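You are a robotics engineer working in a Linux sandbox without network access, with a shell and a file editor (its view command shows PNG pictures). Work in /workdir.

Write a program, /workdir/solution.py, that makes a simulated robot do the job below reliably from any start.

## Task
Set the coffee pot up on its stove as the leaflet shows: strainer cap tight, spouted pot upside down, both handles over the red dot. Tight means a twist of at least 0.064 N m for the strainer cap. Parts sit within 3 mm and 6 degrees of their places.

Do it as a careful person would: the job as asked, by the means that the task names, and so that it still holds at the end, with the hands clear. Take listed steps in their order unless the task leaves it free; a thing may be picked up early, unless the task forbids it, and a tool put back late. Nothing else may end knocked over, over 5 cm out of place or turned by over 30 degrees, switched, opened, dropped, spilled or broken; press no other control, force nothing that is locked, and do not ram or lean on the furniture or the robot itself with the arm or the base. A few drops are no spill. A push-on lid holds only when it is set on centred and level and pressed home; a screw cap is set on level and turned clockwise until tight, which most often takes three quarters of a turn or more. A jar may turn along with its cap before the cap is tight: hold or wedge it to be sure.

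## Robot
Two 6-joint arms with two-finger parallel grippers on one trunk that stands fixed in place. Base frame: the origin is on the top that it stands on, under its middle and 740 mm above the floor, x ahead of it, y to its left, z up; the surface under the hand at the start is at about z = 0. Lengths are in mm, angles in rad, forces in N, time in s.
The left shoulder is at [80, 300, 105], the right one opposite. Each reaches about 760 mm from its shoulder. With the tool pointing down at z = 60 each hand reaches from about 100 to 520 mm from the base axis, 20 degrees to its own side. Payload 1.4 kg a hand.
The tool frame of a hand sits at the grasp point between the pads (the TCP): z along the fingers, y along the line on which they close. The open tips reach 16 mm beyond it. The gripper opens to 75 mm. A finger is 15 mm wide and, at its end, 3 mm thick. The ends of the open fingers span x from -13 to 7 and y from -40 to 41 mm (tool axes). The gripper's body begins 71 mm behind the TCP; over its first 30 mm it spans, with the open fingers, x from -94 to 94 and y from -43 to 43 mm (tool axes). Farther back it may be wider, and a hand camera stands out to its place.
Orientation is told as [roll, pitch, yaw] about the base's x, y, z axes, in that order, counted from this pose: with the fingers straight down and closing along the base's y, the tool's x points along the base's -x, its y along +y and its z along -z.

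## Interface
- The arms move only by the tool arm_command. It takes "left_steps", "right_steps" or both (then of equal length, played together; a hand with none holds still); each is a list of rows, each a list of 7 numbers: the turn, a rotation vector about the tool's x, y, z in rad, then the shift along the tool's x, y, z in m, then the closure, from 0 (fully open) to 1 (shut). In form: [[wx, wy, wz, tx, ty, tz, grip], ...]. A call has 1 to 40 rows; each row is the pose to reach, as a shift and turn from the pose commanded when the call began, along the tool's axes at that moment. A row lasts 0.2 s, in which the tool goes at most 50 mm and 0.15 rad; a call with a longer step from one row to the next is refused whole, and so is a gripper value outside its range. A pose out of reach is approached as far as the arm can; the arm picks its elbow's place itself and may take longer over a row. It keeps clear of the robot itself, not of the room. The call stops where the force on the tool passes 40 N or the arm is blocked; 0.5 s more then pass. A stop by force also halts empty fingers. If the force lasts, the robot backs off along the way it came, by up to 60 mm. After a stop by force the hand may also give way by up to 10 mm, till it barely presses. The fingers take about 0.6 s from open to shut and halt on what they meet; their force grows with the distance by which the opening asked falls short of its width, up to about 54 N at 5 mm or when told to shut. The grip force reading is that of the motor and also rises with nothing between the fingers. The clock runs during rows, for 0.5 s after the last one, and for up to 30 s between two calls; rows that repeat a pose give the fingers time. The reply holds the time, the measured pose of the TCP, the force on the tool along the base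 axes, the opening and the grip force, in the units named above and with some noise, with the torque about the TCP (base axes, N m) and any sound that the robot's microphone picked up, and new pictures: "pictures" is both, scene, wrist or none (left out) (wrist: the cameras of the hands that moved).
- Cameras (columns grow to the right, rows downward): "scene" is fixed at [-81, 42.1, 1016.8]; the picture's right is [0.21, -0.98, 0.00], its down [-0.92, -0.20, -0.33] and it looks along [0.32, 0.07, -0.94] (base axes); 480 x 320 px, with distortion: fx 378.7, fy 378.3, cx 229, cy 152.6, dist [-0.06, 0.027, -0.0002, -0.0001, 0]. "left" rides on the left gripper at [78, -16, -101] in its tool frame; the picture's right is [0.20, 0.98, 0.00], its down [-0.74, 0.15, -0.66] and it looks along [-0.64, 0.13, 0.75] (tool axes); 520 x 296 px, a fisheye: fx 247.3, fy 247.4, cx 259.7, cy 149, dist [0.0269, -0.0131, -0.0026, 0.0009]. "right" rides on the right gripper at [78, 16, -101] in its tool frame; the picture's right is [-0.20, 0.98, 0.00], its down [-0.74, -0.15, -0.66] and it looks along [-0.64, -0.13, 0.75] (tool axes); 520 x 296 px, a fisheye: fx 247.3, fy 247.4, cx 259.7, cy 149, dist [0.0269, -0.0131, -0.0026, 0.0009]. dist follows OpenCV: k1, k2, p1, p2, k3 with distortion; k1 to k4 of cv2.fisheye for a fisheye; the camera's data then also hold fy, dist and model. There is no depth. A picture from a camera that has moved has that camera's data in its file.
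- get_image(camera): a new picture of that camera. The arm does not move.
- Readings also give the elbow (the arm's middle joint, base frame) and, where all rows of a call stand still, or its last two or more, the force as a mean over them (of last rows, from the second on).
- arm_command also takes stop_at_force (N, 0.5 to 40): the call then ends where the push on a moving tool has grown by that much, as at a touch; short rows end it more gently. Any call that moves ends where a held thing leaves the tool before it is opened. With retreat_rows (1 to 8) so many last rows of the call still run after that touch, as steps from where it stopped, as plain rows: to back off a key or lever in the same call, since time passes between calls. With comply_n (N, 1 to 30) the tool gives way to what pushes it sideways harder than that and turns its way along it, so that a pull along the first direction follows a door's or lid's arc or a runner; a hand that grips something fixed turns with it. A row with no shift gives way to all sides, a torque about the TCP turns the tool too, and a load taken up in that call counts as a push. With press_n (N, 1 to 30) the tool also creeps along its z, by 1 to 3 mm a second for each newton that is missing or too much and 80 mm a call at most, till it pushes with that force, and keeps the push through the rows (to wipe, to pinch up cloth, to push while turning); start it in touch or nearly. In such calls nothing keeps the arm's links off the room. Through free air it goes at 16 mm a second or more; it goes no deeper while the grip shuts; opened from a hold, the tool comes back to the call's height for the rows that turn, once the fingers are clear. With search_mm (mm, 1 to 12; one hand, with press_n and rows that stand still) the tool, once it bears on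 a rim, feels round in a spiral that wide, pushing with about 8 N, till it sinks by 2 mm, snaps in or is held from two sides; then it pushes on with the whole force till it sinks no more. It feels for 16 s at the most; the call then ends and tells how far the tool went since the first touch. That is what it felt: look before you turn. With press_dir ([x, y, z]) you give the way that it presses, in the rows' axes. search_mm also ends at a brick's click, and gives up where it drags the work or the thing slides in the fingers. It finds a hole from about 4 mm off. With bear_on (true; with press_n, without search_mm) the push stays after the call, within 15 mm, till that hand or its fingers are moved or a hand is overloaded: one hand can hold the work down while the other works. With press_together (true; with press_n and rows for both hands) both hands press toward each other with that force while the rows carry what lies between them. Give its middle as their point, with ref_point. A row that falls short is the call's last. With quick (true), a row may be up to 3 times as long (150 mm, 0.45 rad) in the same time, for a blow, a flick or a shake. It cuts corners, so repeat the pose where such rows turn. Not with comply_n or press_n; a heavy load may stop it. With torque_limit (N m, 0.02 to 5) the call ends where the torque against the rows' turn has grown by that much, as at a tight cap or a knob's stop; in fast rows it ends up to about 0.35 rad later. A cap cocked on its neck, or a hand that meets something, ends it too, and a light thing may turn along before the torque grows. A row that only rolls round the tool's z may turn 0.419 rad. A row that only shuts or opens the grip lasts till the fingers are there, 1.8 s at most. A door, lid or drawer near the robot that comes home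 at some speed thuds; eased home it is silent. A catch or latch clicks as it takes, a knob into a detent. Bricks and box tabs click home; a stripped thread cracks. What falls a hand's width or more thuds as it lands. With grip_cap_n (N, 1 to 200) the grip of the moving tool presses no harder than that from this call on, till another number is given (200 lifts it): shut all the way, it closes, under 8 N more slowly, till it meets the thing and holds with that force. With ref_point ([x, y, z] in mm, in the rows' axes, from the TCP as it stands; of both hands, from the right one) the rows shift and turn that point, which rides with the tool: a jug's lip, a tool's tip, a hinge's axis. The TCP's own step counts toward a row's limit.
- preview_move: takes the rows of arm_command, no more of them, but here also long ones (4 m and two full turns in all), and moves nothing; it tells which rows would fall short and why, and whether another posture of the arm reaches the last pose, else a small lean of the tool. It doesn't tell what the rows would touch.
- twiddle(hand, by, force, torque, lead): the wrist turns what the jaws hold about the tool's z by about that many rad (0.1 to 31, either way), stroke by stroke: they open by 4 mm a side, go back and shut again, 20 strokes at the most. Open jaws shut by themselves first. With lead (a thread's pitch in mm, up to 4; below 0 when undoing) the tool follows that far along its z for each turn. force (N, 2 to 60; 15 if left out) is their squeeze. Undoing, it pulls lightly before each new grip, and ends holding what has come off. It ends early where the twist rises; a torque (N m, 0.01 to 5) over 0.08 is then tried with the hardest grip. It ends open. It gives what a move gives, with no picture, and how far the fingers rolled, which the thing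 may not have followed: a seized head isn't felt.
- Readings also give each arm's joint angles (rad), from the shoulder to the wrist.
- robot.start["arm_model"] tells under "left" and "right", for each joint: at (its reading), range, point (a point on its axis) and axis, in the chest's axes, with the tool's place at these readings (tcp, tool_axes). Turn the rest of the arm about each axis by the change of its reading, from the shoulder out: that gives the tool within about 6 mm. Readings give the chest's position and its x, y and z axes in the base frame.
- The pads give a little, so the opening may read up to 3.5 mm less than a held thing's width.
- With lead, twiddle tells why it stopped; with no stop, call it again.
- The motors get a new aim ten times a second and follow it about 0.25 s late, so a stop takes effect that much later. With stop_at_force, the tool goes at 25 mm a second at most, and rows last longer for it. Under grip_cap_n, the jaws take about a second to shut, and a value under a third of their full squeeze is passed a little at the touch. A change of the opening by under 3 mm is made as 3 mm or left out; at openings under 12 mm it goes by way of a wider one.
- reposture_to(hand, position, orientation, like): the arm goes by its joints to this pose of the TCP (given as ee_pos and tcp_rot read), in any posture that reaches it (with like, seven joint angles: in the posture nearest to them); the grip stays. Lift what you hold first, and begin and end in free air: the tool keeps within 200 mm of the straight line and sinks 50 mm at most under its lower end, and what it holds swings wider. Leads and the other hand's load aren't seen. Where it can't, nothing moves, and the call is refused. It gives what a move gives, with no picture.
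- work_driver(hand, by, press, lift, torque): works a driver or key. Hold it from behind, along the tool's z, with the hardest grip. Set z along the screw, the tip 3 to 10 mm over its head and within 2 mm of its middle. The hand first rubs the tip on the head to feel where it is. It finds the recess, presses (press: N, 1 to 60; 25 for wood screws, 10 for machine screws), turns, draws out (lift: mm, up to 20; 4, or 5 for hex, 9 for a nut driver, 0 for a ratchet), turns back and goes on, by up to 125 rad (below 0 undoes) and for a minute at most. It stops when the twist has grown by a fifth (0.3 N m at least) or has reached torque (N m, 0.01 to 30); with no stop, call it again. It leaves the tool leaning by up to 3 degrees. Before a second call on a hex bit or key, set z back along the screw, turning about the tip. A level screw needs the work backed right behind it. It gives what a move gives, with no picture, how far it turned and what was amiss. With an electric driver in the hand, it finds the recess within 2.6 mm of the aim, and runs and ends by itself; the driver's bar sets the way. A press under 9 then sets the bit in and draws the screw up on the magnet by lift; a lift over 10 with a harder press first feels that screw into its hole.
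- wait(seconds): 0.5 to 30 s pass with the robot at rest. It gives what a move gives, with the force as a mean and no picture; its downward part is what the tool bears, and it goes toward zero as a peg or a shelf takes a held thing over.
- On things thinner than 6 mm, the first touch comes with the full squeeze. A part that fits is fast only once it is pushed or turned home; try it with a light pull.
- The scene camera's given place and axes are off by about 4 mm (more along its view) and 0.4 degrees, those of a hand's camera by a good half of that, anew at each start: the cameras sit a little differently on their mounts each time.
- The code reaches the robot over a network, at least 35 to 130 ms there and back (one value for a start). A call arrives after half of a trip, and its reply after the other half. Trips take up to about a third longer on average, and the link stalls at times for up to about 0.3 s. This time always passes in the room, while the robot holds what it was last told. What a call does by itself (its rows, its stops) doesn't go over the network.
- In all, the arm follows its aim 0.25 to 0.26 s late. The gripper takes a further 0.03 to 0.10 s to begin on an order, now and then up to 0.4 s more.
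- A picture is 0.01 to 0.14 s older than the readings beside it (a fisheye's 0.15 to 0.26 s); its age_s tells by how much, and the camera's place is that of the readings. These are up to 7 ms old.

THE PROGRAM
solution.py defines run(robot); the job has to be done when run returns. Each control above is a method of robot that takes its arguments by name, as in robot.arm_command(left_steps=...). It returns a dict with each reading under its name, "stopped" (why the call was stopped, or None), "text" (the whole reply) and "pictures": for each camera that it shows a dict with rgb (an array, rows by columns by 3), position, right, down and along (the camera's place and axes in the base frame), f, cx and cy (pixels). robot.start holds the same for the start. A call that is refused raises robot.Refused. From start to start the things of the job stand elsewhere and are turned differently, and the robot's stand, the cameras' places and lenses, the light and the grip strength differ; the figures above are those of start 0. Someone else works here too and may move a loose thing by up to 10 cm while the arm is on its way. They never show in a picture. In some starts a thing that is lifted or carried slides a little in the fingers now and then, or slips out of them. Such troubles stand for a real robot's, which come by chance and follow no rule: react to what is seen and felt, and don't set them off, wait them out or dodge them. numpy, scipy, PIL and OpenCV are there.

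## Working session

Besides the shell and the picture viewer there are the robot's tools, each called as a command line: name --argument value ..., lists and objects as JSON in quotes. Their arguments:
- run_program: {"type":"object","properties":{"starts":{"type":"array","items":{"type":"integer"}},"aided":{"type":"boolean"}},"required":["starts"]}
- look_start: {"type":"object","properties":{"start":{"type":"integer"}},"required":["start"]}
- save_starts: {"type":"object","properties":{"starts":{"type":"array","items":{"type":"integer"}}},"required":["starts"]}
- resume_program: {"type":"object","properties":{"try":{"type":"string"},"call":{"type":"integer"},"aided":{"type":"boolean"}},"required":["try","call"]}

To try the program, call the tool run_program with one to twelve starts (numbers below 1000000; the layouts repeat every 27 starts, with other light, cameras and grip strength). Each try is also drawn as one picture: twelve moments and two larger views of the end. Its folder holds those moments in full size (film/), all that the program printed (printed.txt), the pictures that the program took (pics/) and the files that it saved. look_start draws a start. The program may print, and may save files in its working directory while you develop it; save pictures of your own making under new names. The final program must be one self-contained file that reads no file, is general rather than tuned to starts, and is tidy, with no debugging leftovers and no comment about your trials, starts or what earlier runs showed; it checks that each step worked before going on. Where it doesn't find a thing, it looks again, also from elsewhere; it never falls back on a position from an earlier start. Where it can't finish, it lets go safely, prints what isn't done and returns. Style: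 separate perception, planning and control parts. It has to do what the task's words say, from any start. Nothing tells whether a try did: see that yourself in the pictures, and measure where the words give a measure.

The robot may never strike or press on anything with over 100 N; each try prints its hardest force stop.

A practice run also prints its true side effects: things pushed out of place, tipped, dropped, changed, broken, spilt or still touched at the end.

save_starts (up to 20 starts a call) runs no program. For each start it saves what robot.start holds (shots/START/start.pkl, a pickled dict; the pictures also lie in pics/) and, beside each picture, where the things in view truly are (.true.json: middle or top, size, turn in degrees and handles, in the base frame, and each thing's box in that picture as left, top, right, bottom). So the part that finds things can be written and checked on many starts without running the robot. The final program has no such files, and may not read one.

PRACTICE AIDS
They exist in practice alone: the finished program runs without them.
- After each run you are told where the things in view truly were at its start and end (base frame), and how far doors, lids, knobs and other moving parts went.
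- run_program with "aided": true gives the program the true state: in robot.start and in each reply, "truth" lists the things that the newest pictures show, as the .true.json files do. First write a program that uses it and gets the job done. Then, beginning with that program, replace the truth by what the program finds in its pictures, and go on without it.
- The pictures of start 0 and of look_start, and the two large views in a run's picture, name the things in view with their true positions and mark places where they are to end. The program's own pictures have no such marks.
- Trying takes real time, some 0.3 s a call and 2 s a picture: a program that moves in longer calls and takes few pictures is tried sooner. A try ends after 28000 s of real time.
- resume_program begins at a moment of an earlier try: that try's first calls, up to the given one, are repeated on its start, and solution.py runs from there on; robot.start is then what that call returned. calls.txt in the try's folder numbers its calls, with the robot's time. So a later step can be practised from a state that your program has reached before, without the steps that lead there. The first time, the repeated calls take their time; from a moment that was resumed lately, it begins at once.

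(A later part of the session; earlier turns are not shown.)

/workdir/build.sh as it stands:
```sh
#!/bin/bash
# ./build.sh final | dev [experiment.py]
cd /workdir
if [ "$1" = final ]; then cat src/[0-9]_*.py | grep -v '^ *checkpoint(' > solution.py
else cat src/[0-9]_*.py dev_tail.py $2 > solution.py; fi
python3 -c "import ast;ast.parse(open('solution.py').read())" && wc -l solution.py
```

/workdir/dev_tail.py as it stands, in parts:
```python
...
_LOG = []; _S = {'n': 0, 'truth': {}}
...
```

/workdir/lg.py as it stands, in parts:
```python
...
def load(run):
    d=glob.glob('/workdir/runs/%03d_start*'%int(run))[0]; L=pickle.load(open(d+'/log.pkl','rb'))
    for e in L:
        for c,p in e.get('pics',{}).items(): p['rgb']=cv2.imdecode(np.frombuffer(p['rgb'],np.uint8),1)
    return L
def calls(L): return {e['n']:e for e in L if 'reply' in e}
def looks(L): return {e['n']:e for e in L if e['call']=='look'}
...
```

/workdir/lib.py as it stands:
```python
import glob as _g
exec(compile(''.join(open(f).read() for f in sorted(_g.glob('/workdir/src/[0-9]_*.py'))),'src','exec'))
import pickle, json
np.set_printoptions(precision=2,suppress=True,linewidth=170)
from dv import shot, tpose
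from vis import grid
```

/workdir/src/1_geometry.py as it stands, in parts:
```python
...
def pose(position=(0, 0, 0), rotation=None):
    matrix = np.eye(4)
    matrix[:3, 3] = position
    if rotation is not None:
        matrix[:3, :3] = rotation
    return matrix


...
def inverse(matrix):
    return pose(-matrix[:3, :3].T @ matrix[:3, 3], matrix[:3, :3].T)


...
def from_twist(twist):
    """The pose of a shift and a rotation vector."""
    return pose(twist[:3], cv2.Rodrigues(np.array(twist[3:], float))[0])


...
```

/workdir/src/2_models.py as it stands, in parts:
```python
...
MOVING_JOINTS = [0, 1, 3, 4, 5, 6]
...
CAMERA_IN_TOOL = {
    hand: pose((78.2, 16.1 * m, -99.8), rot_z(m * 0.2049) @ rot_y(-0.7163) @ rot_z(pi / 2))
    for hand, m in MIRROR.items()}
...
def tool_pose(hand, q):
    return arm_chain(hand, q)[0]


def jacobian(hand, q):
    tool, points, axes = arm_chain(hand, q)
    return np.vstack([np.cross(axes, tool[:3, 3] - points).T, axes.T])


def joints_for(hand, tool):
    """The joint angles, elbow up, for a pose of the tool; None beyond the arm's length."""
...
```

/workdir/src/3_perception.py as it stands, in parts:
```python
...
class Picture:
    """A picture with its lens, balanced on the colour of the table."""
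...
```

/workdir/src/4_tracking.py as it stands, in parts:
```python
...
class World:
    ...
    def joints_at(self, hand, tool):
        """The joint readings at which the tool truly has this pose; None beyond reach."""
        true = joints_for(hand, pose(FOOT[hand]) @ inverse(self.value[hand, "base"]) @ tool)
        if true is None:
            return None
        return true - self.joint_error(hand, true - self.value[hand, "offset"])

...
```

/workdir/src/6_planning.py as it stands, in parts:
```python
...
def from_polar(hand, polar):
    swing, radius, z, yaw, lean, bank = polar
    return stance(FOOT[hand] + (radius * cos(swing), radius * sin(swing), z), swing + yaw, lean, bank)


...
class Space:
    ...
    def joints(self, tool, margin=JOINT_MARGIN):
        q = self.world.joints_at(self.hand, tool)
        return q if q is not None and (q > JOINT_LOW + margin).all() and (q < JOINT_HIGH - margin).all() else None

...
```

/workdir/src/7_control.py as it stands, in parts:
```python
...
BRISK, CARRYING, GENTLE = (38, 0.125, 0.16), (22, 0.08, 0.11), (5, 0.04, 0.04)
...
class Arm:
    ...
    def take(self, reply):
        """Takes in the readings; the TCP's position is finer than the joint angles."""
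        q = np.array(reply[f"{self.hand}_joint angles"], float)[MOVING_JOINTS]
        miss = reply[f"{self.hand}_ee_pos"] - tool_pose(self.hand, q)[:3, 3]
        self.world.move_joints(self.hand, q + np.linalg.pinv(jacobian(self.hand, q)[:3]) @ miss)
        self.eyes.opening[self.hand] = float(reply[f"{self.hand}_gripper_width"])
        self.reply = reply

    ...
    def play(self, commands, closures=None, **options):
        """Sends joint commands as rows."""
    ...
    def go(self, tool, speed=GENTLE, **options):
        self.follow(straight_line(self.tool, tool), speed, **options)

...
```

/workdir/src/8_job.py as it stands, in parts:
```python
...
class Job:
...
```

View /workdir/v/a.png

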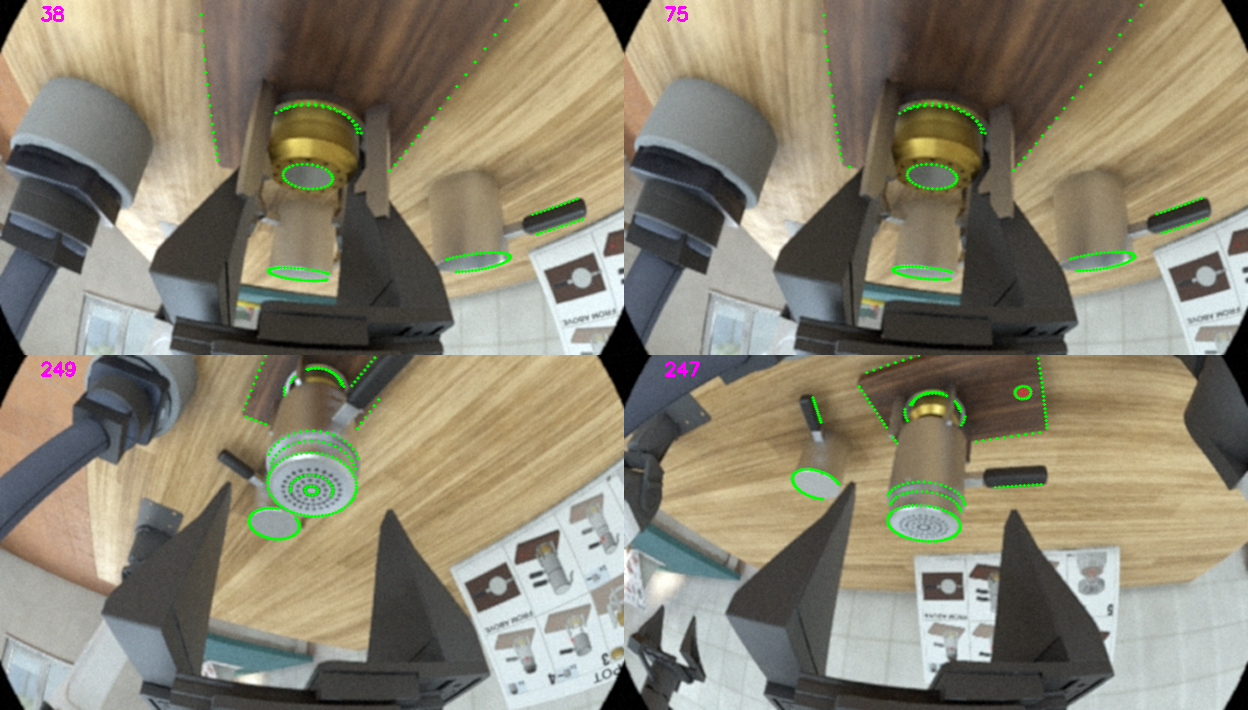

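```bash
cd /workdir && cat t_err.py; cat > t_a.py <<'E'
from lg import *
L=load(sys.argv[1]); C=calls(L); K=looks(L)
np.set_printoptions(precision=1,suppress=True,linewidth=220)
def rq(r,h):
    q=np.array(r[h+'_joint angles'])[MOVING_JOINTS]; m=r[h+'_ee_pos']-tool_pose(h,q)[:3,3]
    return q+np.linalg.pinv(jacobian(h,q)[:3])@m
for n in range(int(sys.argv[2]),int(sys.argv[3])+1):
    e=C[n]
    if e['call']!='arm_command': print(n,e['call']); continue
    h='left' if 'left_steps' in e['args'] else 'right'
    rows=np.array(e['args'][h+'_steps']); c0=e['cmd'][h]
    if c0 is None: continue
    Q=[joints_for(h,c0@from_twist(np.r_[r[3:6]*1000,r[:3]])) for r in rows]
    q0=rq(C[n-1]['reply'],h); q1=rq(e['reply'],h)
    if 'pics' in e:
        p=Picture(e['pics'][h]); q1=joints_for(h,p.pose@inverse(CAMERA_IN_TOOL[h]))
    print(n,e['where'][:14].ljust(14),len(rows),'want',(Q[-1]-q0)*1000,'lead',(Q[-2]-Q[-1])*1000,'end-cmd',(q1-Q[-1])*1000,'pos err',tool_pose(h,q1)[:3,3]-tool_pose(h,Q[-1])[:3,3], e['pics'][h].get('age_s') if 'pics' in e else '')
E
python3 t_a.py 18 21 33;python3 t_a.py 18 131 156; python3 t_a.py 18 165 172
```

```text
from lg import *
L=load(sys.argv[1]); C=calls(L); a,b=int(sys.argv[2]),int(sys.argv[3])
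for n,k in looks(L).items():
    if not a<=n<=b: continue
    w=World(); w.__dict__.update(k['after']); T=truth(C[n]); out='%3d'%n
    if 'stove' not in T: continue
    S=upright(*T['stove'][:2],0,radians(T['stove'][4])); Se=w.pose_of('stove')
    for name in w.things():
        if name=='stove' or name not in T or (w.parent[name] is None): continue
        h=THINGS[name].height/2
        e=carry(inverse(Se)@w.pose_of(name),[0,0,h]); t=carry(inverse(S),[*T[name][:2],T[name][2:4].mean()])
        out+=' | %s %5.1f %5.1f %5.1f t%.1f/%d'%(name[:3],*(e-t),np.degrees(tilt_of(w.pose_of(name))),T[name][5])
    print(out)
21 reach_for<brin 19 want [ 984.6 1036.5 -756.5  -96.2 -258.3 -646.6] lead [  5.9   8.7 -11.    8.   -2.7  -3.3] end-cmd [ 2.4  0.1 -9.9  2.1  5.2  0.6] pos err [ 0.7 -1.3  2.5] 0.201
22 reach_for<brin 8 want [  21.1   45.1  106.  -148.8   -8.4   29.3] lead [ 5.9  8.8 10.8 -7.9 -3.1  3. ] end-cmd [-0.  -4.2 12.   1.   3.9 -1.7] pos err [-1.1  2.7 -1.5] 0.21
23 reach_for<brin 11 want [ 14.1  45.9  15.2 -77.8  -1.7  12.6] lead [ 6.   9.1  7.2 -8.2  3.2  3.3] end-cmd [-1.8 -9.1  8.4  2.   1.1 -3.8] pos err [-0.1  2.2  1.9] 0.197
24 home_in<reach_ 5 want [ 2.5  8.8 -3.2 -9.3 -0.4  4.9] lead [ 6.4  9.7 -6.6 -8.7  4.5  3.8] end-cmd [-0.7  5.  -8.4  2.5 -0.7 -3.5] pos err [ 1.  -0.8 -0.1] 0.207
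25 home_in<reach_ 5 want [  0.9 -11.8  21.3  -6.6   0.6   6.3] lead [ 6.3 -7.9  2.7  0.   5.2  4.2] end-cmd [-1.5  4.7 14.4 -6.7 -1.3  2.1] pos err [-1.1  2.3 -6.1] 0.218
26 home_in<reach_ 7 want [  1.7 -11.3 -11.3   1.8   0.4  -4.6] lead [  6.5 -11.3  -1.    8.9   5.8  -3. ] end-cmd [-0.6  3.4 13.9 -1.   0.8  0.1] pos err [-1.8  3.1 -5.6] 0.206
27 grip<bring<pla 4 want [ 0.7 -7.7  0.8 -4.3 -0.8 -0.3] lead [0. 0. 0. 0. 0. 0.] end-cmd [-1.   7.4  1.3 -0.3  0.9  0.3] pos err [ 0.   1.1 -3.9] 
28 grip<bring<pla 6 want [ 0.8 -4.6 -4.1 -2.6 -1.   0.2] lead [0. 0. 0. 0. 0. 0.] end-cmd [-0.9  2.7  4.2  1.9  1.3 -0.2] pos err [-0.5  1.8 -2.6] 0.204
29 lift<bring<pla 11 want [  0.5  -7.5 -99.   94.9  -1.1  -0.2] lead [-6.4 12.1 -3.7 10.2  0.  -3.6] end-cmd [-0.2  5.5  9.5  4.7  1.7 -0.4] pos err [-1.8  3.1 -5.5] 0.214
30 put_on<bring<p 26 want [  197.5 -1111.7  1193.4  -133.7   105.1   322.3] lead [  6.5 -11.8   3.6 -10.    6.    3.6] end-cmd [  2.  -11.6   3.1   5.8  -0.2  -3.5] pos err [-1.3  1.8  1.4] 0.214
31 put_on<bring<p 5 want [  0.4  16.   19.8 -24.5   5.7   9.5] lead [ 6.2 10.9  3.6 -9.8  6.1  3.9] end-cmd [-4.3  0.4  0.1  5.5 -4.2 -4.3] pos err [-0.1  1.4 -0.3] 0.195
32 align<put_on<b 6 want [  6.2  -2.1  21.1 -26.9   7.8   2.7] lead [  7.1 -10.5   3.9  -9.6   6.4  -3.8] end-cmd [ 0.7 -5.   1.   5.   1.7 -0.3] pos err [-0.5  1.3  0.6] 0.223
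33 align<put_on<b 4 want [-0.   2.8  0.5 -5.7 -6.1  0.4] lead [-7.   9.6  4.1 -9.5 -5.9 -4.7] end-cmd [-3.7  1.2  1.2  2.9  0.3 -3.4] pos err [ 0.6  1.3 -0.7] 0.206
131 reach_for<brin 17 want [-1146.8   458.6  -136.   -303.9    -4.4   -61.7] lead [  5.2   9.   10.4 -10.1  -5.   -2. ] end-cmd [ 0.1  3.9 -2.  -4.6  3.5  1.9] pos err [ 1.6  0.5 -0.5] 0.21
132 reach_for<brin 8 want [   0.9  105.8   64.4 -168.3  -10.1   -6.2] lead [ 5.1  8.9 11.1 -9.6 -5.  -2.1] end-cmd [ 3.6 -3.4  5.1  2.4  2.4  5.1] pos err [-2.  -1.1 -0.3] 0.198
133 reach_for<brin 11 want [ -5.2  69.3   3.9 -82.7  -1.6  -5.7] lead [ -4.8   9.4  10.5 -10.    4.9  -2.2] end-cmd [ 1.6 -2.9  5.5  2.5  2.3  2.3] pos err [-2.2 -0.3 -0.6] 0.222
134 home_in<reach_ 5 want [-5.1 -1.5 -4.6 -0.7 -3.7 -4.7] lead [ -4.8  -0.  -10.3  -0.    4.8  -2.1] end-cmd [ 1.8 -0.1 -0.1  1.1  3.3  1.9] pos err [-0.2 -0.2  0. ] 0.209
135 home_in<reach_ 4 want [-3.5 -0.6  4.4 -2.9 -3.3 -3.2] lead [ -4.9   0.    8.3 -10.1   4.6   0. ] end-cmd [ 1.9 -1.3 -3.   3.2  2.8  1. ] pos err [ 0.4 -0.3  1.2] 0.219
136 home_in<reach_ 4 want [-2.3  0.5  6.3 -4.7 -2.7 -1.2] lead [  0.    9.5   9.9 -10.4   4.8   2. ] end-cmd [ 3.8 -1.6  0.9 -0.1  3.1  1.9] pos err [-0.2 -1.   0.3] 0.206
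137 grip<bring<pla 4 want [-1.9 -1.3  1.6 -0.6 -3.3 -1.2] lead [0. 0. 0. 0. 0. 0.] end-cmd [ 2.4  1.8 -2.5  1.6  3.1  1.3] pos err [ 0.3 -0.5 -0. ] 
138 grip<bring<pla 6 want [-2.2  0.4  0.6 -1.1 -3.3 -2. ] lead [0. 0. 0. 0. 0. 0.] end-cmd [ 3.6 -2.2  0.4  1.4  3.   2.3] pos err [-0.3 -1.   0.6] 0.22
139 lift<bring<pla 10 want [ -2.2 -33.2 -61.1  95.4  -4.1  -1.8] lead [-0.  -9.2 -9.7  9.8 -0.  -0. ] end-cmd [ 1.7  4.5  2.9 -1.8  3.6  2.3] pos err [-0.8 -0.1 -2.4] 0.209
140 put_on<bring<p 34 want [1090.6 -552.1   43.8  578.4 -253.8 -652. ] lead [  4.9 -10.4   9.8 -10.2  -4.9  -2.8] end-cmd [ 4.4 -7.5  8.1 -6.1  1.6  8. ] pos err [-1.3  0.3 -0.5] 0.214
141 put_on<bring<p 4 want [ -4.7   9.1  14.5  -6.  -11.5  -7.7] lead [-4.8 10.2  9.3 -9.5 -4.8 -3. ] end-cmd [ 4.5 -7.  13.3 -5.5  4.   4.6] pos err [-1.3  1.5 -2.1] 0.197
142 align<put_on<b 6 want [ -4.9   3.1   4.9 -12.7  -5.   -5.8] lead [ -5.  -11.2   8.2  -9.3  -5.    2.9] end-cmd [ 0.3 -4.4 -2.2  1.2 -1.2  3. ] pos err [-0.4 -0.   1.5] 0.195
143 align<put_on<b 6 want [ 0.5  0.8  9.4 -5.3  2.7 -2.8] lead [  4.2 -11.7  10.1 -10.6   4.3   3.9] end-cmd [-0.1 -4.2  5.6 -5.8 -0.8  3.2] pos err [-0.2 -0.1 -0.5] 0.226
144 align<put_on<b 4 want [ 1.4  1.1 -4.5  7.5  1.3 -2.2] lead [ 5.2  0.  10.3  9.7  5.3  4.5] end-cmd [-2.   0.   3.7  5.7 -0.8  2.5] pos err [-0.8  2.  -1.1] 0.223
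145 align<put_on<b 5 want [  3.2  -1.   -2.6 -10.3   1.6  -2. ] lead [  6.3 -12.2  10.8  -5.4  -0.    5. ] end-cmd [ 1.3 -1.3  4.1  6.3 -1.2  4.4] pos err [-1.7  2.  -1. ] 0.21
146 align<put_on<b 4 want [ 0.2 -1.1 -3.  -6.7  0.2 -3.9] lead [ -0.  -13.1  11.1  -7.2  -5.9  -4.9] end-cmd [ 1.5 -4.7  3.9  0.4  0.8  4.3] pos err [-0.9  1.  -0.1] 0.206
147 lower<put_on<b 7 want [  0.4  -0.5  32.8 -31.7  -1.1  -2.8] lead [ -0.  -12.8  11.6  -6.9  -6.3  -0. ] end-cmd [ 3.1 -5.   3.5 -1.7  1.5  4.1] pos err [-0.9  0.4  0.1] 0.195
148 let_go<leave_o 6 want [ 0.1  2.1 -3.  -2.5 -0.1 -2.8] lead [0. 0. 0. 0. 0. 0.] end-cmd [ 0.2 -1.6  2.6  2.7 -0.1  0.9] pos err [-0.7  1.1 -0.5] 
149 let_go<leave_o 4 want [-0.2  2.7 -3.8 -1.7 -0.  -3.7] lead [0. 0. 0. 0. 0. 0.] end-cmd [-0.9 -2.9  3.6  1.8  0.8  0.6] pos err [-0.3  1.3 -0.4] 
150 rise<let_go<le 9 want [ -1.5  14.2 -91.1  74.5  -0.4  -5. ] lead [ -6.2  12.8 -11.6   6.9   0.   -4.8] end-cmd [ 0.2  1.2  4.7 -4.7  0.  -2.6] pos err [ 0.2 -0.3 -1.4] 0.225
151 tighten<tighte 19 want [  67.6  115.5 -141.6  192.3  448.8 1635.4] lead [ -5.9  12.3 -11.6   7.2   6.3   4.5] end-cmd [ 4.3  7.6 -6.6  1.6 -4.2  0.9] pos err [-1.1 -2.   0. ] 0.219
152 tighten<tighte 11 want [  -6.7  -26.4  129.7 -105.    10.3   -3.4] lead [ -6.  -12.2  11.4  -7.1   6.4  -4.3] end-cmd [ 2.7 -4.1 -3.2  5.8 -4.4  0.6] pos err [-1.7  0.3  1.7] 0.196
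153 home_in<grip<t 5 want [-1.   8.9  5.2 -8.7  6.5  1.2] lead [ -6.    9.  -11.3  -8.5   6.5  -4.2] end-cmd [ 1.4  4.7 -6.1  0.8 -0.5 -1.5] pos err [ 0.1 -1.3  0.5] 0.216
154 home_in<grip<t 5 want [-0.2 -5.8  4.1  2.1 -1.1  3.9] lead [-5.8 -7.9 11.6  7.6 -5.8  0. ] end-cmd [-0.5 -3.1  5.7 -0.6 -4.  -2. ] pos err [-1.   1.  -0.8] 0.203
155 home_in<grip<t 5 want [  2.7   6.1 -10.4   0.2   5.5   4.6] lead [ 5.1  5.9 -8.3  8.8  5.   3.7] end-cmd [ 1.2 -3.8  5.5 -0.7 -2.4 -2.9] pos err [-1.1  0.9 -0.5] 0.224
156 grip<tighten<t 4 want [ 1.8  2.9 -2.3 -1.   2.6  4.9] lead [0. 0. 0. 0. 0. 0.] end-cmd [-1.8 -2.9  2.3  1.  -2.6 -4.9] pos err [-0.3  1.   0.1] 
165 tighten<tighte 3 want [ 0.3  1.8 -1.5 -0.9  2.7  3.2] lead [-0.6 22.  23.3 -0.1 -1.8 -5.1] end-cmd [ -0.6 -10.7  -3.2   3.   -4.5  -1.2] pos err [-0.7  0.2  3.1] 
166 tighten<tighte 6 want [ 0.3  1.8 -1.5 -0.9  2.7  3.2] lead [0. 0. 0. 0. 0. 0.] end-cmd [-3.  -2.9  2.1  0.5 -4.9 -5.2] pos err [-0.2  0.5  0.1] 
167 tighten<tighte 32 want [   1.2  -12.5    5.9  -27.3  433.6 2075.4] lead [  5.1   7.4 -10.7   9.5   4.8   4.8] end-cmd [ 2.5  0.7 -2.1 -0.3 -5.  -1.2] pos err [-1.1 -1.   0.4] 0.212
168 home_in<grip<t 5 want [-3.4 -3.2  2.   3.2  8.9 -0.2] lead [-5.1 -7.4 10.6  9.5  4.8 -4.8] end-cmd [ 4.9  1.3  0.4  5.1 -6.7  0.9] pos err [-2.6  0.3 -0.4] 0.209
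169 home_in<grip<t 5 want [-5.1 -1.9 -1.3 -8.1  8.3 -2.1] lead [ -6.1  -0.  -10.2  -8.7   5.1  -6. ] end-cmd [ 1.9  0.7 -3.8  5.1 -3.1 -2. ] pos err [-1.   0.1  0.8] 0.207
170 home_in<grip<t 5 want [-3.2 -1.5 10.9 -7.4  0.9  1.7] lead [-5.9  7.6  9.2 -9.8 -4.5 -5.7] end-cmd [ 5.   1.   6.3 -1.  -1.7  3.1] pos err [-1.8  0.3 -1.8] 0.194
171 grip<tighten<t 4 want [-1.7 -2.2 -1.1 -1.7  3.1  2.7] lead [0. 0. 0. 0. 0. 0.] end-cmd [ 0.1  2.3  1.   1.6 -3.4 -2.7] pos err [-0.8  0.4 -0.7] 
172 grip<tighten<t 6 want [-2.4 -1.5 -1.4 -1.8  3.1  0.9] lead [0. 0. 0. 0. 0. 0.] end-cmd [ 1.3  1.   0.9  1.9 -2.3 -1. ] pos err [-0.9  0.3 -0.4] 
```

```bash
cd /workdir && cat > e5.py <<'E'
def experiment(robot):
    job = Job(robot); crew = job.crew; rng = np.random.default_rng(1)
    for hand, polar in (('left', (0.0, 430, 90, 0, 0.38, 0)), ('right', (0.2, 260, 150, 0.3, 0.1, 0))):
        arm = crew.arms[hand]; base = from_polar(hand, polar)
        arm.go(base, BRISK)
        f = np.array([0.005, 0.008, 0.010, 0.009, 0.005, 0.005])
        for mode, (pre, move, hold) in enumerate([(0, 2, 2), (2, 2, 2), (2, 6, 2), (3, 12, 3), (0, 8, 2)]):
            out = []
            for k in range(14):
                q0 = arm.joints.copy()
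                q = arm.world.joints_at(hand, pose(rng.normal(size=3) * 2.5) @ base)
                ways = np.sign(q - q0); c0 = joints_for(hand, arm.commanded)
                start = q0 + ways * f * 0.8 if pre else c0
                cmds = list(np.linspace(c0, start, pre + 1)[1:]) + list(np.linspace(start, q + ways * f, move + 1)[1:]) + [q + ways * f] * hold
                arm.play(cmds); q1 = arm.joints.copy()
                arm.play([q + ways * f * .5, q]); q2 = arm.joints.copy()
                out.append(np.r_[q - q0, q1 - cmds[-1], q2 - q1])
            _LOG.append({'n': -1, 'call': 'data', 'hand': hand, 'mode': mode, 'out': np.array(out)})
E
./build.sh dev e5.py
```

```text
2152 solution.py
```

run_program --starts '[1]'

```text
start 1: the program ran to its end; ended at 498 s after 284 calls; force stops 0; side effects: none; picture: runs/019_start1/film.png
truly, at the start (base frame, mm): spirit stove middle [143.0, 92.0, 34.0], turned 98.0 degrees; brass burner middle [341.0, -121.0, 12.0], turned -50.0 degrees; water boiler middle [291.0, 65.0, 30.0], turned 70.0 degrees; coffee basket middle [266.0, 242.0, 34.0], turned 114.0 degrees; spouted pot middle [171.0, -64.0, 30.0], turned 165.0 degrees; strainer cap middle [442.0, 293.0, 6.0], turned -19.0 degrees; leaflet middle [612.0, 154.0, 133.0], turned -87.0 degrees
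truly, at the end (base frame, mm): spirit stove middle [143.0, 92.0, 34.0], turned 98.0 degrees; brass burner middle [341.0, -121.0, 12.0], turned -50.0 degrees; water boiler middle [291.0, 65.0, 30.0], turned 70.0 degrees; coffee basket middle [266.0, 242.0, 34.0], turned 114.0 degrees; spouted pot middle [171.0, -64.0, 30.0], turned 165.0 degrees; strainer cap middle [442.0, 293.0, 6.0], turned -19.0 degrees; leaflet middle [612.0, 154.0, 133.0], turned -87.0 degrees
END
```

```bash
cd /workdir && cat > t_a.py <<'E'
from lg import *
L=load(19)
np.set_printoptions(precision=1,suppress=True,linewidth=220)
for e in L:
    if e['call']=='data':
        o=e['out']*1000; d=o[:,:6]; lag=o[:,6:12]; s=np.sign(d)
        res=[];B=[];F=[]
        for j in range(6):
            A=np.c_[np.ones(len(o)),-s[:,j]]; c=np.linalg.lstsq(A,lag[:,j],rcond=None)[0]; B.append(c[0]);F.append(c[1]); res.append((lag[:,j]-A@c).std())
        print(e['hand'],e['mode'],'bias',np.array(B),'fric',np.array(F),'res',np.array(res),'slack move',np.abs(o[:,12:]).mean(0))
e=[e for e in L if e['call']=='data'][3]; print(e['out']*1000)
E
python3 t_a.py
```

```text
left 0 bias [ 0.5  2.4  1.8 -0.6 -1.3 -0.1] fric [ 5.2 12.8  8.   6.2  4.9  5.3] res [2.  3.4 4.8 3.3 1.9 2.1] slack move [1.6 0.7 1.5 2.1 0.7 0.6]
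left 1 bias [ 1.   3.7 -2.7  2.   0.   1.4] fric [ 4.7 10.7  8.4  8.4  4.9  5.2] res [2.2 3.7 4.6 4.3 2.4 2.6] slack move [1.4 0.9 1.5 1.5 0.7 0.7]
left 2 bias [1.6 0.1 0.9 1.  1.3 1.4] fric [ 4.7 12.   6.3  7.2  5.1  6.8] res [1.9 2.4 4.6 4.5 3.1 2.2] slack move [1.8 0.7 1.6 1.6 1.  0.4]
left 3 bias [ 1.3  0.6  2.  -1.8 -0.3  0.7] fric [ 3.6 11.1  8.7 10.6  4.5  4.3] res [1.1 3.3 5.3 4.  1.7 2. ] slack move [2.1 0.9 2.1 2.5 1.1 0.3]
left 4 bias [ 0.7  0.9  4.8 -2.8 -0.4  0.7] fric [ 4.3 12.8  9.5 10.2  5.1  5.4] res [1.5 2.7 4.9 3.9 2.1 2.8] slack move [1.8 0.9 2.1 2.  0.8 0.6]
right 0 bias [0.8 1.4 1.7 0.5 0.1 0.3] fric [5.1 9.  9.8 7.9 3.3 7.3] res [2.1 1.9 3.5 3.2 1.5 2. ] slack move [1.2 0.5 0.7 0.9 0.9 0.4]
right 1 bias [0.4 1.7 0.6 0.6 0.6 0.9] fric [5.  8.  8.  6.3 4.3 7.2] res [2.2 3.1 4.7 4.2 1.2 2.5] slack move [1.3 0.8 1.7 2.3 0.7 0.9]
right 2 bias [1.5 1.6 0.4 1.3 0.8 1.4] fric [4.2 8.6 9.  6.7 4.4 5.5] res [2.2 2.5 3.2 3.1 1.5 2.5] slack move [1.5 0.7 0.9 1.2 0.8 0.2]
right 3 bias [ 1.9  3.  -1.4  2.4  0.2  1.8] fric [3.6 7.9 7.6 6.4 4.6 7.7] res [3.7 2.1 2.7 2.9 1.6 3.6] slack move [2.5 0.8 1.2 1.5 1.1 0.7]
right 4 bias [ 3.   0.5  2.4 -1.2  0.5  1.6] fric [5.3 9.1 8.2 8.8 4.7 8.1] res [2.5 2.4 4.2 2.8 1.1 3.2] slack move [1.3 0.8 0.9 0.8 0.5 0.6]
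[[  8.1 -24.6  24.4  -5.4  -3.4   5.6  -2.3  20.3 -13.3   8.1   8.1  -3.5  -2.8   0.7  -0.6   0.2   0.7  -0.2]
 [  5.9  -6.4 -19.1  17.2  -1.7   4.1  -0.9  13.   14.9 -10.7   5.9  -1.9  -2.6  -0.   -1.9   1.2   1.2  -0.1]
 [ -5.4  -3.5   1.9  -5.9  -3.6  -6.6   6.5   9.9  -4.1   5.    3.9   4.6   1.5   0.1   0.2   0.2   2.2  -0. ]
 [  0.6  -5.9   7.1  -5.5   0.3   3.9  -1.8  13.6 -11.2  10.6  -5.6  -6.8  -2.1   0.9   0.8  -1.7   0.   -2. ]
 [  3.8   2.2 -10.7   2.5   2.4   8.4  -4.   -9.4  10.   -6.   -7.7  -4.3  -1.   -0.2  -0.    0.1   0.4  -0.1]
 [ -6.5  15.7 -30.5  13.4  -0.1  -6.7   5.  -16.   14.7 -13.7   3.    7.7   1.3   3.2  -5.1   2.3   2.3  -0.1]
 [  0.9  -4.7  16.   -3.6   0.6  -0.6  -1.5  11.5  -8.9   8.3  -4.1   2.7  -1.5   1.7  -6.9   9.3  -0.2   0.1]
 [ -6.3  -5.4  15.3 -17.9  -2.2  -1.8   5.2  10.7 -10.5  14.2   3.6   6.7   2.4   0.9  -0.7   0.7   2.6  -0.2]
 [  2.6   0.4  -5.7  -3.1   0.7   3.4  -1.9  -7.3   6.    6.9  -4.   -1.4  -3.8  -1.1   1.7  -0.8  -2.1   0. ]
 [ -0.5 -18.8   3.3  21.2   0.6  -4.8   3.8   8.1   7.1 -21.1  -3.4   7.7   3.4   0.8  -5.8   7.   -0.2   0. ]
 [ -5.6  -1.   26.4 -32.4  -2.7  -5.9   5.7   7.9  -5.9  12.3   1.7   5.9   1.9   0.1   0.5  -2.3   0.   -0. ]
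 [ -7.1  10.3 -38.4  22.4   1.6  -5.1   5.  -10.6  15.  -14.2  -4.6   3.1   1.7   0.5  -3.3   3.5   0.1  -0. ]
 [  2.4  -4.9  -1.1   8.1   1.    5.8  -3.5  10.7  10.2  -8.8  -4.3  -3.7  -1.8   1.3  -0.9   2.5  -2.1  -2. ]
 [-10.3   9.5 -13.9  -1.6  -2.5  -9.2   2.9  -9.    3.9   4.4   2.7   2.1   2.1  -1.    0.9   2.9   2.    0. ]]
```

```bash
cd /workdir && cat > e5.py <<'E'
def experiment(robot):
    job = Job(robot); crew = job.crew; rng = np.random.default_rng(1)
    hand, polar = 'left', (0.0, 430, 90, 0, 0.38, 0)
    arm = crew.arms[hand]; base = from_polar(hand, polar)
    arm.go(base, BRISK)
    q = arm.joints.copy()
    def show(tag): print(tag, ((arm.joints - q) * 1000).round(1), (tool_pose(hand, arm.joints)[:3, 3] - tool_pose(hand, q)[:3, 3]).round(1), arm.reply['left_wrist_force'], arm.reply['left_wrist_torque'])
    for n in (1, 10):
        for k in range(8): arm.play([q] * n); show('hold%d' % n)
    for k in range(4): arm.take(robot.wait(seconds=1)); show('wait')
    for k in range(16): arm.play([q + np.array([0, 0, 1, 0, 0, 0]) * 0.003 * k] * 1); show('j2 %d' % (3 * k))
    for k in range(15, -1, -1): arm.play([q + np.array([0, 0, 1, 0, 0, 0]) * 0.003 * k] * 1); show('j2 %d' % (3 * k))
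E
./build.sh dev e5.py
```

```text
2146 solution.py
```

run_program --starts '[1]' --aided true

```text
start 1: the program ran to its end; ended at 62 s after 54 calls; force stops 0; side effects: none; picture: runs/020_start1/film.png
truly, at the start (base frame, mm): spirit stove middle [143.0, 92.0, 34.0], turned 98.0 degrees; brass burner middle [341.0, -121.0, 12.0], turned -50.0 degrees; water boiler middle [291.0, 65.0, 30.0], turned 70.0 degrees; coffee basket middle [266.0, 242.0, 34.0], turned 114.0 degrees; spouted pot middle [171.0, -64.0, 30.0], turned 165.0 degrees; strainer cap middle [442.0, 293.0, 6.0], turned -19.0 degrees; leaflet middle [612.0, 154.0, 133.0], turned -87.0 degrees
truly, at the end (base frame, mm): spirit stove middle [143.0, 92.0, 34.0], turned 98.0 degrees; brass burner middle [341.0, -121.0, 12.0], turned -50.0 degrees; water boiler middle [291.0, 65.0, 30.0], turned 70.0 degrees; coffee basket middle [266.0, 242.0, 34.0], turned 114.0 degrees; spouted pot middle [171.0, -64.0, 30.0], turned 165.0 degrees; strainer cap middle [442.0, 293.0, 6.0], turned -19.0 degrees; leaflet middle [612.0, 154.0, 133.0], turned -87.0 degrees
] [0.02, 0.02, -0.02]
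j2 15 [-0.5 -0.1 11.9 -0.  -1.8 -0. ] [-3.1 -0.1 -3.5] [3.2, 0.1, 0.2] [-0.02, 0.01, 0.02]
j2 18 [-0.1  0.3 12.  -0.2 -2.  -0. ] [-3.1 -0.3 -3.7] [1.8, 0.2, 1.0] [0.01, 0.04, -0.01]
j2 21 [ 0.1  0.4 12.9  0.6 -2.1  0. ] [-3.5 -0.4 -4. ] [1.0, 0.1, 1.2] [0.02, 0.04, -0.03]
j2 24 [-1.3 -0.5 16.7  1.  -2.3  0.1] [-4.6  0.2 -4.8] [1.3, 0.4, 2.0] [0.06, 0.02, -0.04]
j2 27 [ 0.2 -0.5 20.9  0.2 -2.1  0. ] [-5.5 -0.4 -6. ] [-0.1, 0.2, 0.4] [0.02, -0.01, 0.01]
j2 30 [ 0.2 -1.2 28.2 -1.1 -2.1  0. ] [-7.1 -0.4 -7.8] [4.1, 1.2, 1.5] [0.02, 0.08, 0.02]
j2 33 [-1.1  0.6 26.4  4.  -2.3  0.1] [-7.9  0.1 -8.2] [-2.5, -0.5, -1.5] [0.01, 0.0, 0.02]
j2 36 [-0.2 -0.8 28.2  2.6 -1.9 -0. ] [-8.  -0.2 -8.1] [2.3, 0.1, 0.8] [0.03, 0.03, 0.01]
j2 39 [-0.  -0.2 28.5  2.6 -2.  -0. ] [-8.1 -0.3 -8.4] [0.9, 0.0, 1.8] [-0.01, -0.01, 0.02]
j2 42 [-0.6 -0.6 28.6  2.9  0.2 -0.1] [-8.2  0.3 -8.3] [3.8, -0.7, 1.1] [0.01, 0.01, 0.03]
j2 45 [ 0.4  0.4 32.   2.7 -0.2  0. ] [-9.1 -0.2 -9.7] [1.9, 0.9, 2.5] [0.0, 0.05, 0.02]
j2 45 [ 0.4  0.4 32.   2.7 -0.2  0. ] [-9.1 -0.2 -9.7] [1.3, -0.4, 0.6] [0.0, 0.04, 0.01]
j2 42 [ 0.4  0.4 32.   2.7 -0.2  0. ] [-9.1 -0.2 -9.7] [1.0, -0.3, 0.5] [0.01, 0.03, 0.01]
j2 39 [-0.9  0.9 31.2  3.6 -0.4  0.1] [-9.1  0.3 -9.7] [-0.7, -0.4, -0.6] [0.02, -0.05, -0.01]
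j2 36 [-0.2  0.2 32.   2.8  0.1 -0. ] [-9.1  0.1 -9.6] [1.2, 0.3, 0.6] [0.03, -0.01, -0.01]
j2 33 [-0.2  0.9 31.2  3.6  0.1 -0. ] [-9.1  0.1 -9.7] [-2.3, -0.9, -1.4] [0.0, -0.05, 0.01]
j2 30 [ 1.9  0.4 30.9  3.6  1.7  0.1] [-9.  -0.5 -9.4] [-0.2, 0.1, -0.4] [0.01, 0.0, 0.0]
j2 27 [ 1.3  0.4 30.9  3.6  1.5  0.1] [-9.  -0.3 -9.4] [-1.1, -0.1, -1.0] [-0.01, 0.03, -0.01]
j2 24 [ 0.7  0.3 24.9  5.7  1.7  0.1] [-7.9  0.  -7.7] [-2.3, -0.8, -1.5] [-0.02, -0.02, 0.0]
j2 21 [ 2.1 -0.3 21.5  5.7  1.6  0.1] [-7.  -0.6 -6.5] [-2.0, 0.5, -1.3] [-0.01, -0.02, -0.01]
j2 18 [ 2.9 -0.5 21.5  5.8  1.3  0.2] [-7.  -1.  -6.4] [-1.7, 0.2, -1.6] [0.03, -0.03, -0.03]
j2 15 [ 2.9 -0.7 16.1  5.5  1.3  0.2] [-5.5 -1.  -4.7] [0.9, 0.4, -0.3] [-0.04, 0.06, -0.06]
j2 12 [ 1.3  0.6 10.6  7.2  1.5  0.1] [-4.5 -0.3 -3.7] [-2.6, 0.2, -1.0] [-0.01, -0.03, 0.01]
j2 9 [ 2.4  0.4 10.5  7.3  1.4  0.2] [-4.5 -0.8 -3.6] [-1.5, 0.0, -0.1] [-0.02, 0.01, 0.01]
j2 6 [0.3 0.4 5.8 7.5 1.9 0. ] [-3.3  0.2 -2.2] [-0.6, -0.9, -0.9] [-0.02, 0.0, 0.01]
j2 3 [1.4 0.5 5.6 7.3 1.8 0. ] [-3.2 -0.3 -2.2] [-2.9, 0.2, -1.8] [-0.01, -0.02, -0.01]
j2 0 [ 2.   0.3 -1.2  7.6  1.6  0.1] [-1.5 -0.6 -0.1] [-0.1, -0.4, -0.4] [0.0, -0.01, 0.01]
END
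```

```bash
cd /workdir && cat runs/020*/printed.txt
```

```text
hold1 [ 0.1  0.3  0.3  0.1 -2.1  0. ] [-0.1 -0.4 -0.2] [1.6, -0.5, 1.0] [0.02, 0.04, -0.01]
hold1 [ 0.1  0.3  0.3  0.1 -2.1  0. ] [-0.1 -0.4 -0.2] [0.9, 0.3, 0.0] [-0.01, 0.03, 0.01]
hold1 [ 0.1  0.3  0.3  0.1 -2.1  0. ] [-0.1 -0.4 -0.2] [1.4, -0.4, 0.9] [-0.03, 0.04, -0.01]
hold1 [ 0.1  0.3  0.3  0.1 -2.1  0. ] [-0.1 -0.4 -0.2] [0.9, -0.1, 0.2] [0.01, 0.03, -0.02]
hold1 [ 0.1  0.3  0.3  0.1 -2.1  0. ] [-0.1 -0.4 -0.2] [0.8, 1.3, 0.3] [0.06, 0.03, 0.01]
hold1 [ 0.1  0.3  0.5  0.3 -2.1  0. ] [-0.2 -0.4 -0.3] [0.6, -0.8, 0.1] [0.01, 0.04, 0.02]
hold1 [ 0.1  0.3  0.5  0.3 -2.1  0. ] [-0.2 -0.4 -0.3] [0.5, -0.2, 1.7] [0.0, -0.01, 0.01]
hold1 [ 0.1  0.3  0.5  0.3 -2.1  0. ] [-0.2 -0.4 -0.3] [1.1, 0.0, 0.7] [0.02, 0.01, 0.01]
hold10 [ 0.1  0.3  0.5  0.3 -2.1  0. ] [-0.2 -0.4 -0.3] [1.2, 0.1, 0.3] [0.0, -0.01, 0.0]
hold10 [ 0.1  0.4  0.7  0.4 -2.1  0. ] [-0.3 -0.4 -0.4] [0.5, 0.1, 1.3] [-0.02, -0.01, -0.01]
hold10 [ 0.1  0.4  0.7  0.4 -2.1  0. ] [-0.3 -0.4 -0.4] [1.0, -0.9, 0.4] [-0.02, -0.03, 0.01]
hold10 [ 0.1  0.1  1.6 -0.5 -2.1  0. ] [-0.3 -0.4 -0.5] [0.9, -0.9, -0.4] [0.0, 0.0, 0.02]
hold10 [ 0.1 -0.   1.8 -0.2 -2.1  0. ] [-0.4 -0.4 -0.5] [-0.7, -0.4, 0.6] [0.0, 0.05, -0.02]
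hold10 [ 0.1  0.2  2.  -0.1 -2.1  0. ] [-0.5 -0.4 -0.7] [1.1, -0.5, 0.1] [0.04, 0.0, 0.0]
hold10 [ 0.1  0.2  2.  -0.1 -2.1  0. ] [-0.5 -0.4 -0.7] [1.1, -0.1, -0.1] [0.03, 0.02, -0.03]
hold10 [ 0.1  0.1  2.2  0.1 -2.1  0. ] [-0.6 -0.4 -0.7] [0.1, 0.5, 0.1] [-0.01, 0.0, -0.02]
wait [ 0.1  0.1  2.2  0.1 -2.1  0. ] [-0.6 -0.4 -0.7] [0.0, 0.3, 0.2] [0.0, 0.03, 0.03]
wait [ 0.1  0.3  2.2  0.1 -2.1  0. ] [-0.6 -0.4 -0.8] [0.5, 0.4, 0.5] [0.0, 0.01, 0.0]
wait [ 0.1  0.3  2.2  0.1 -2.1  0. ] [-0.6 -0.4 -0.8] [0.5, 0.4, 0.3] [0.02, 0.04, 0.0]
wait [ 0.1  0.3  2.2  0.1 -2.1  0. ] [-0.6 -0.4 -0.8] [-0.3, 0.1, 0.2] [-0.01, -0.04, -0.02]
j2 0 [ 0.1  0.3  2.2  0.1 -2.1  0. ] [-0.6 -0.4 -0.8] [0.9, -0.3, 1.0] [-0.02, 0.01, -0.01]
j2 3 [ 0.1  0.3  2.2  0.1 -2.1  0. ] [-0.6 -0.4 -0.8] [0.1, 0.3, 0.3] [0.0, 0.04, 0.02]
j2 6 [-0.3 -0.2  5.   0.1 -1.9 -0. ] [-1.3 -0.2 -1.4] [4.1, -0.3, 0.9] [0.04, 0.03, -0.02]
j2 9 [-0.7  0.2  5.1 -0.1 -1.7 -0.1] [-1.3  0.  -1.6] [0.7, -0.7, 0.7] [0.0, 0.02, 0.01]
j2 12 [-0.3 -0.   9.1  0.1 -1.9 -0. ] [-2.4 -0.2 -2.7] [2.2, -0.4, 0.6] [0.02, 0.02, -0.02]
j2 15 [-0.5 -0.1 11.9 -0.  -1.8 -0. ] [-3.1 -0.1 -3.5] [3.2, 0.1, 0.2] [-0.02, 0.01, 0.02]
j2 18 [-0.1  0.3 12.  -0.2 -2.  -0. ] [-3.1 -0.3 -3.7] [1.8, 0.2, 1.0] [0.01, 0.04, -0.01]
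j2 21 [ 0.1  0.4 12.9  0.6 -2.1  0. ] [-3.5 -0.4 -4. ] [1.0, 0.1, 1.2] [0.02, 0.04, -0.03]
j2 24 [-1.3 -0.5 16.7  1.  -2.3  0.1] [-4.6  0.2 -4.8] [1.3, 0.4, 2.0] [0.06, 0.02, -0.04]
j2 27 [ 0.2 -0.5 20.9  0.2 -2.1  0. ] [-5.5 -0.4 -6. ] [-0.1, 0.2, 0.4] [0.02, -0.01, 0.01]
j2 30 [ 0.2 -1.2 28.2 -1.1 -2.1  0. ] [-7.1 -0.4 -7.8] [4.1, 1.2, 1.5] [0.02, 0.08, 0.02]
j2 33 [-1.1  0.6 26.4  4.  -2.3  0.1] [-7.9  0.1 -8.2] [-2.5, -0.5, -1.5] [0.01, 0.0, 0.02]
j2 36 [-0.2 -0.8 28.2  2.6 -1.9 -0. ] [-8.  -0.2 -8.1] [2.3, 0.1, 0.8] [0.03, 0.03, 0.01]
j2 39 [-0.  -0.2 28.5  2.6 -2.  -0. ] [-8.1 -0.3 -8.4] [0.9, 0.0, 1.8] [-0.01, -0.01, 0.02]
j2 42 [-0.6 -0.6 28.6  2.9  0.2 -0.1] [-8.2  0.3 -8.3] [3.8, -0.7, 1.1] [0.01, 0.01, 0.03]
j2 45 [ 0.4  0.4 32.   2.7 -0.2  0. ] [-9.1 -0.2 -9.7] [1.9, 0.9, 2.5] [0.0, 0.05, 0.02]
j2 45 [ 0.4  0.4 32.   2.7 -0.2  0. ] [-9.1 -0.2 -9.7] [1.3, -0.4, 0.6] [0.0, 0.04, 0.01]
j2 42 [ 0.4  0.4 32.   2.7 -0.2  0. ] [-9.1 -0.2 -9.7] [1.0, -0.3, 0.5] [0.01, 0.03, 0.01]
j2 39 [-0.9  0.9 31.2  3.6 -0.4  0.1] [-9.1  0.3 -9.7] [-0.7, -0.4, -0.6] [0.02, -0.05, -0.01]
j2 36 [-0.2  0.2 32.   2.8  0.1 -0. ] [-9.1  0.1 -9.6] [1.2, 0.3, 0.6] [0.03, -0.01, -0.01]
j2 33 [-0.2  0.9 31.2  3.6  0.1 -0. ] [-9.1  0.1 -9.7] [-2.3, -0.9, -1.4] [0.0, -0.05, 0.01]
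j2 30 [ 1.9  0.4 30.9  3.6  1.7  0.1] [-9.  -0.5 -9.4] [-0.2, 0.1, -0.4] [0.01, 0.0, 0.0]
j2 27 [ 1.3  0.4 30.9  3.6  1.5  0.1] [-9.  -0.3 -9.4] [-1.1, -0.1, -1.0] [-0.01, 0.03, -0.01]
j2 24 [ 0.7  0.3 24.9  5.7  1.7  0.1] [-7.9  0.  -7.7] [-2.3, -0.8, -1.5] [-0.02, -0.02, 0.0]
j2 21 [ 2.1 -0.3 21.5  5.7  1.6  0.1] [-7.  -0.6 -6.5] [-2.0, 0.5, -1.3] [-0.01, -0.02, -0.01]
j2 18 [ 2.9 -0.5 21.5  5.8  1.3  0.2] [-7.  -1.  -6.4] [-1.7, 0.2, -1.6] [0.03, -0.03, -0.03]
j2 15 [ 2.9 -0.7 16.1  5.5  1.3  0.2] [-5.5 -1.  -4.7] [0.9, 0.4, -0.3] [-0.04, 0.06, -0.06]
j2 12 [ 1.3  0.6 10.6  7.2  1.5  0.1] [-4.5 -0.3 -3.7] [-2.6, 0.2, -1.0] [-0.01, -0.03, 0.01]
j2 9 [ 2.4  0.4 10.5  7.3  1.4  0.2] [-4.5 -0.8 -3.6] [-1.5, 0.0, -0.1] [-0.02, 0.01, 0.01]
j2 6 [0.3 0.4 5.8 7.5 1.9 0. ] [-3.3  0.2 -2.2] [-0.6, -0.9, -0.9] [-0.02, 0.0, 0.01]
j2 3 [1.4 0.5 5.6 7.3 1.8 0. ] [-3.2 -0.3 -2.2] [-2.9, 0.2, -1.8] [-0.01, -0.02, -0.01]
j2 0 [ 2.   0.3 -1.2  7.6  1.6  0.1] [-1.5 -0.6 -0.1] [-0.1, -0.4, -0.4] [0.0, -0.01, 0.01]
END
```

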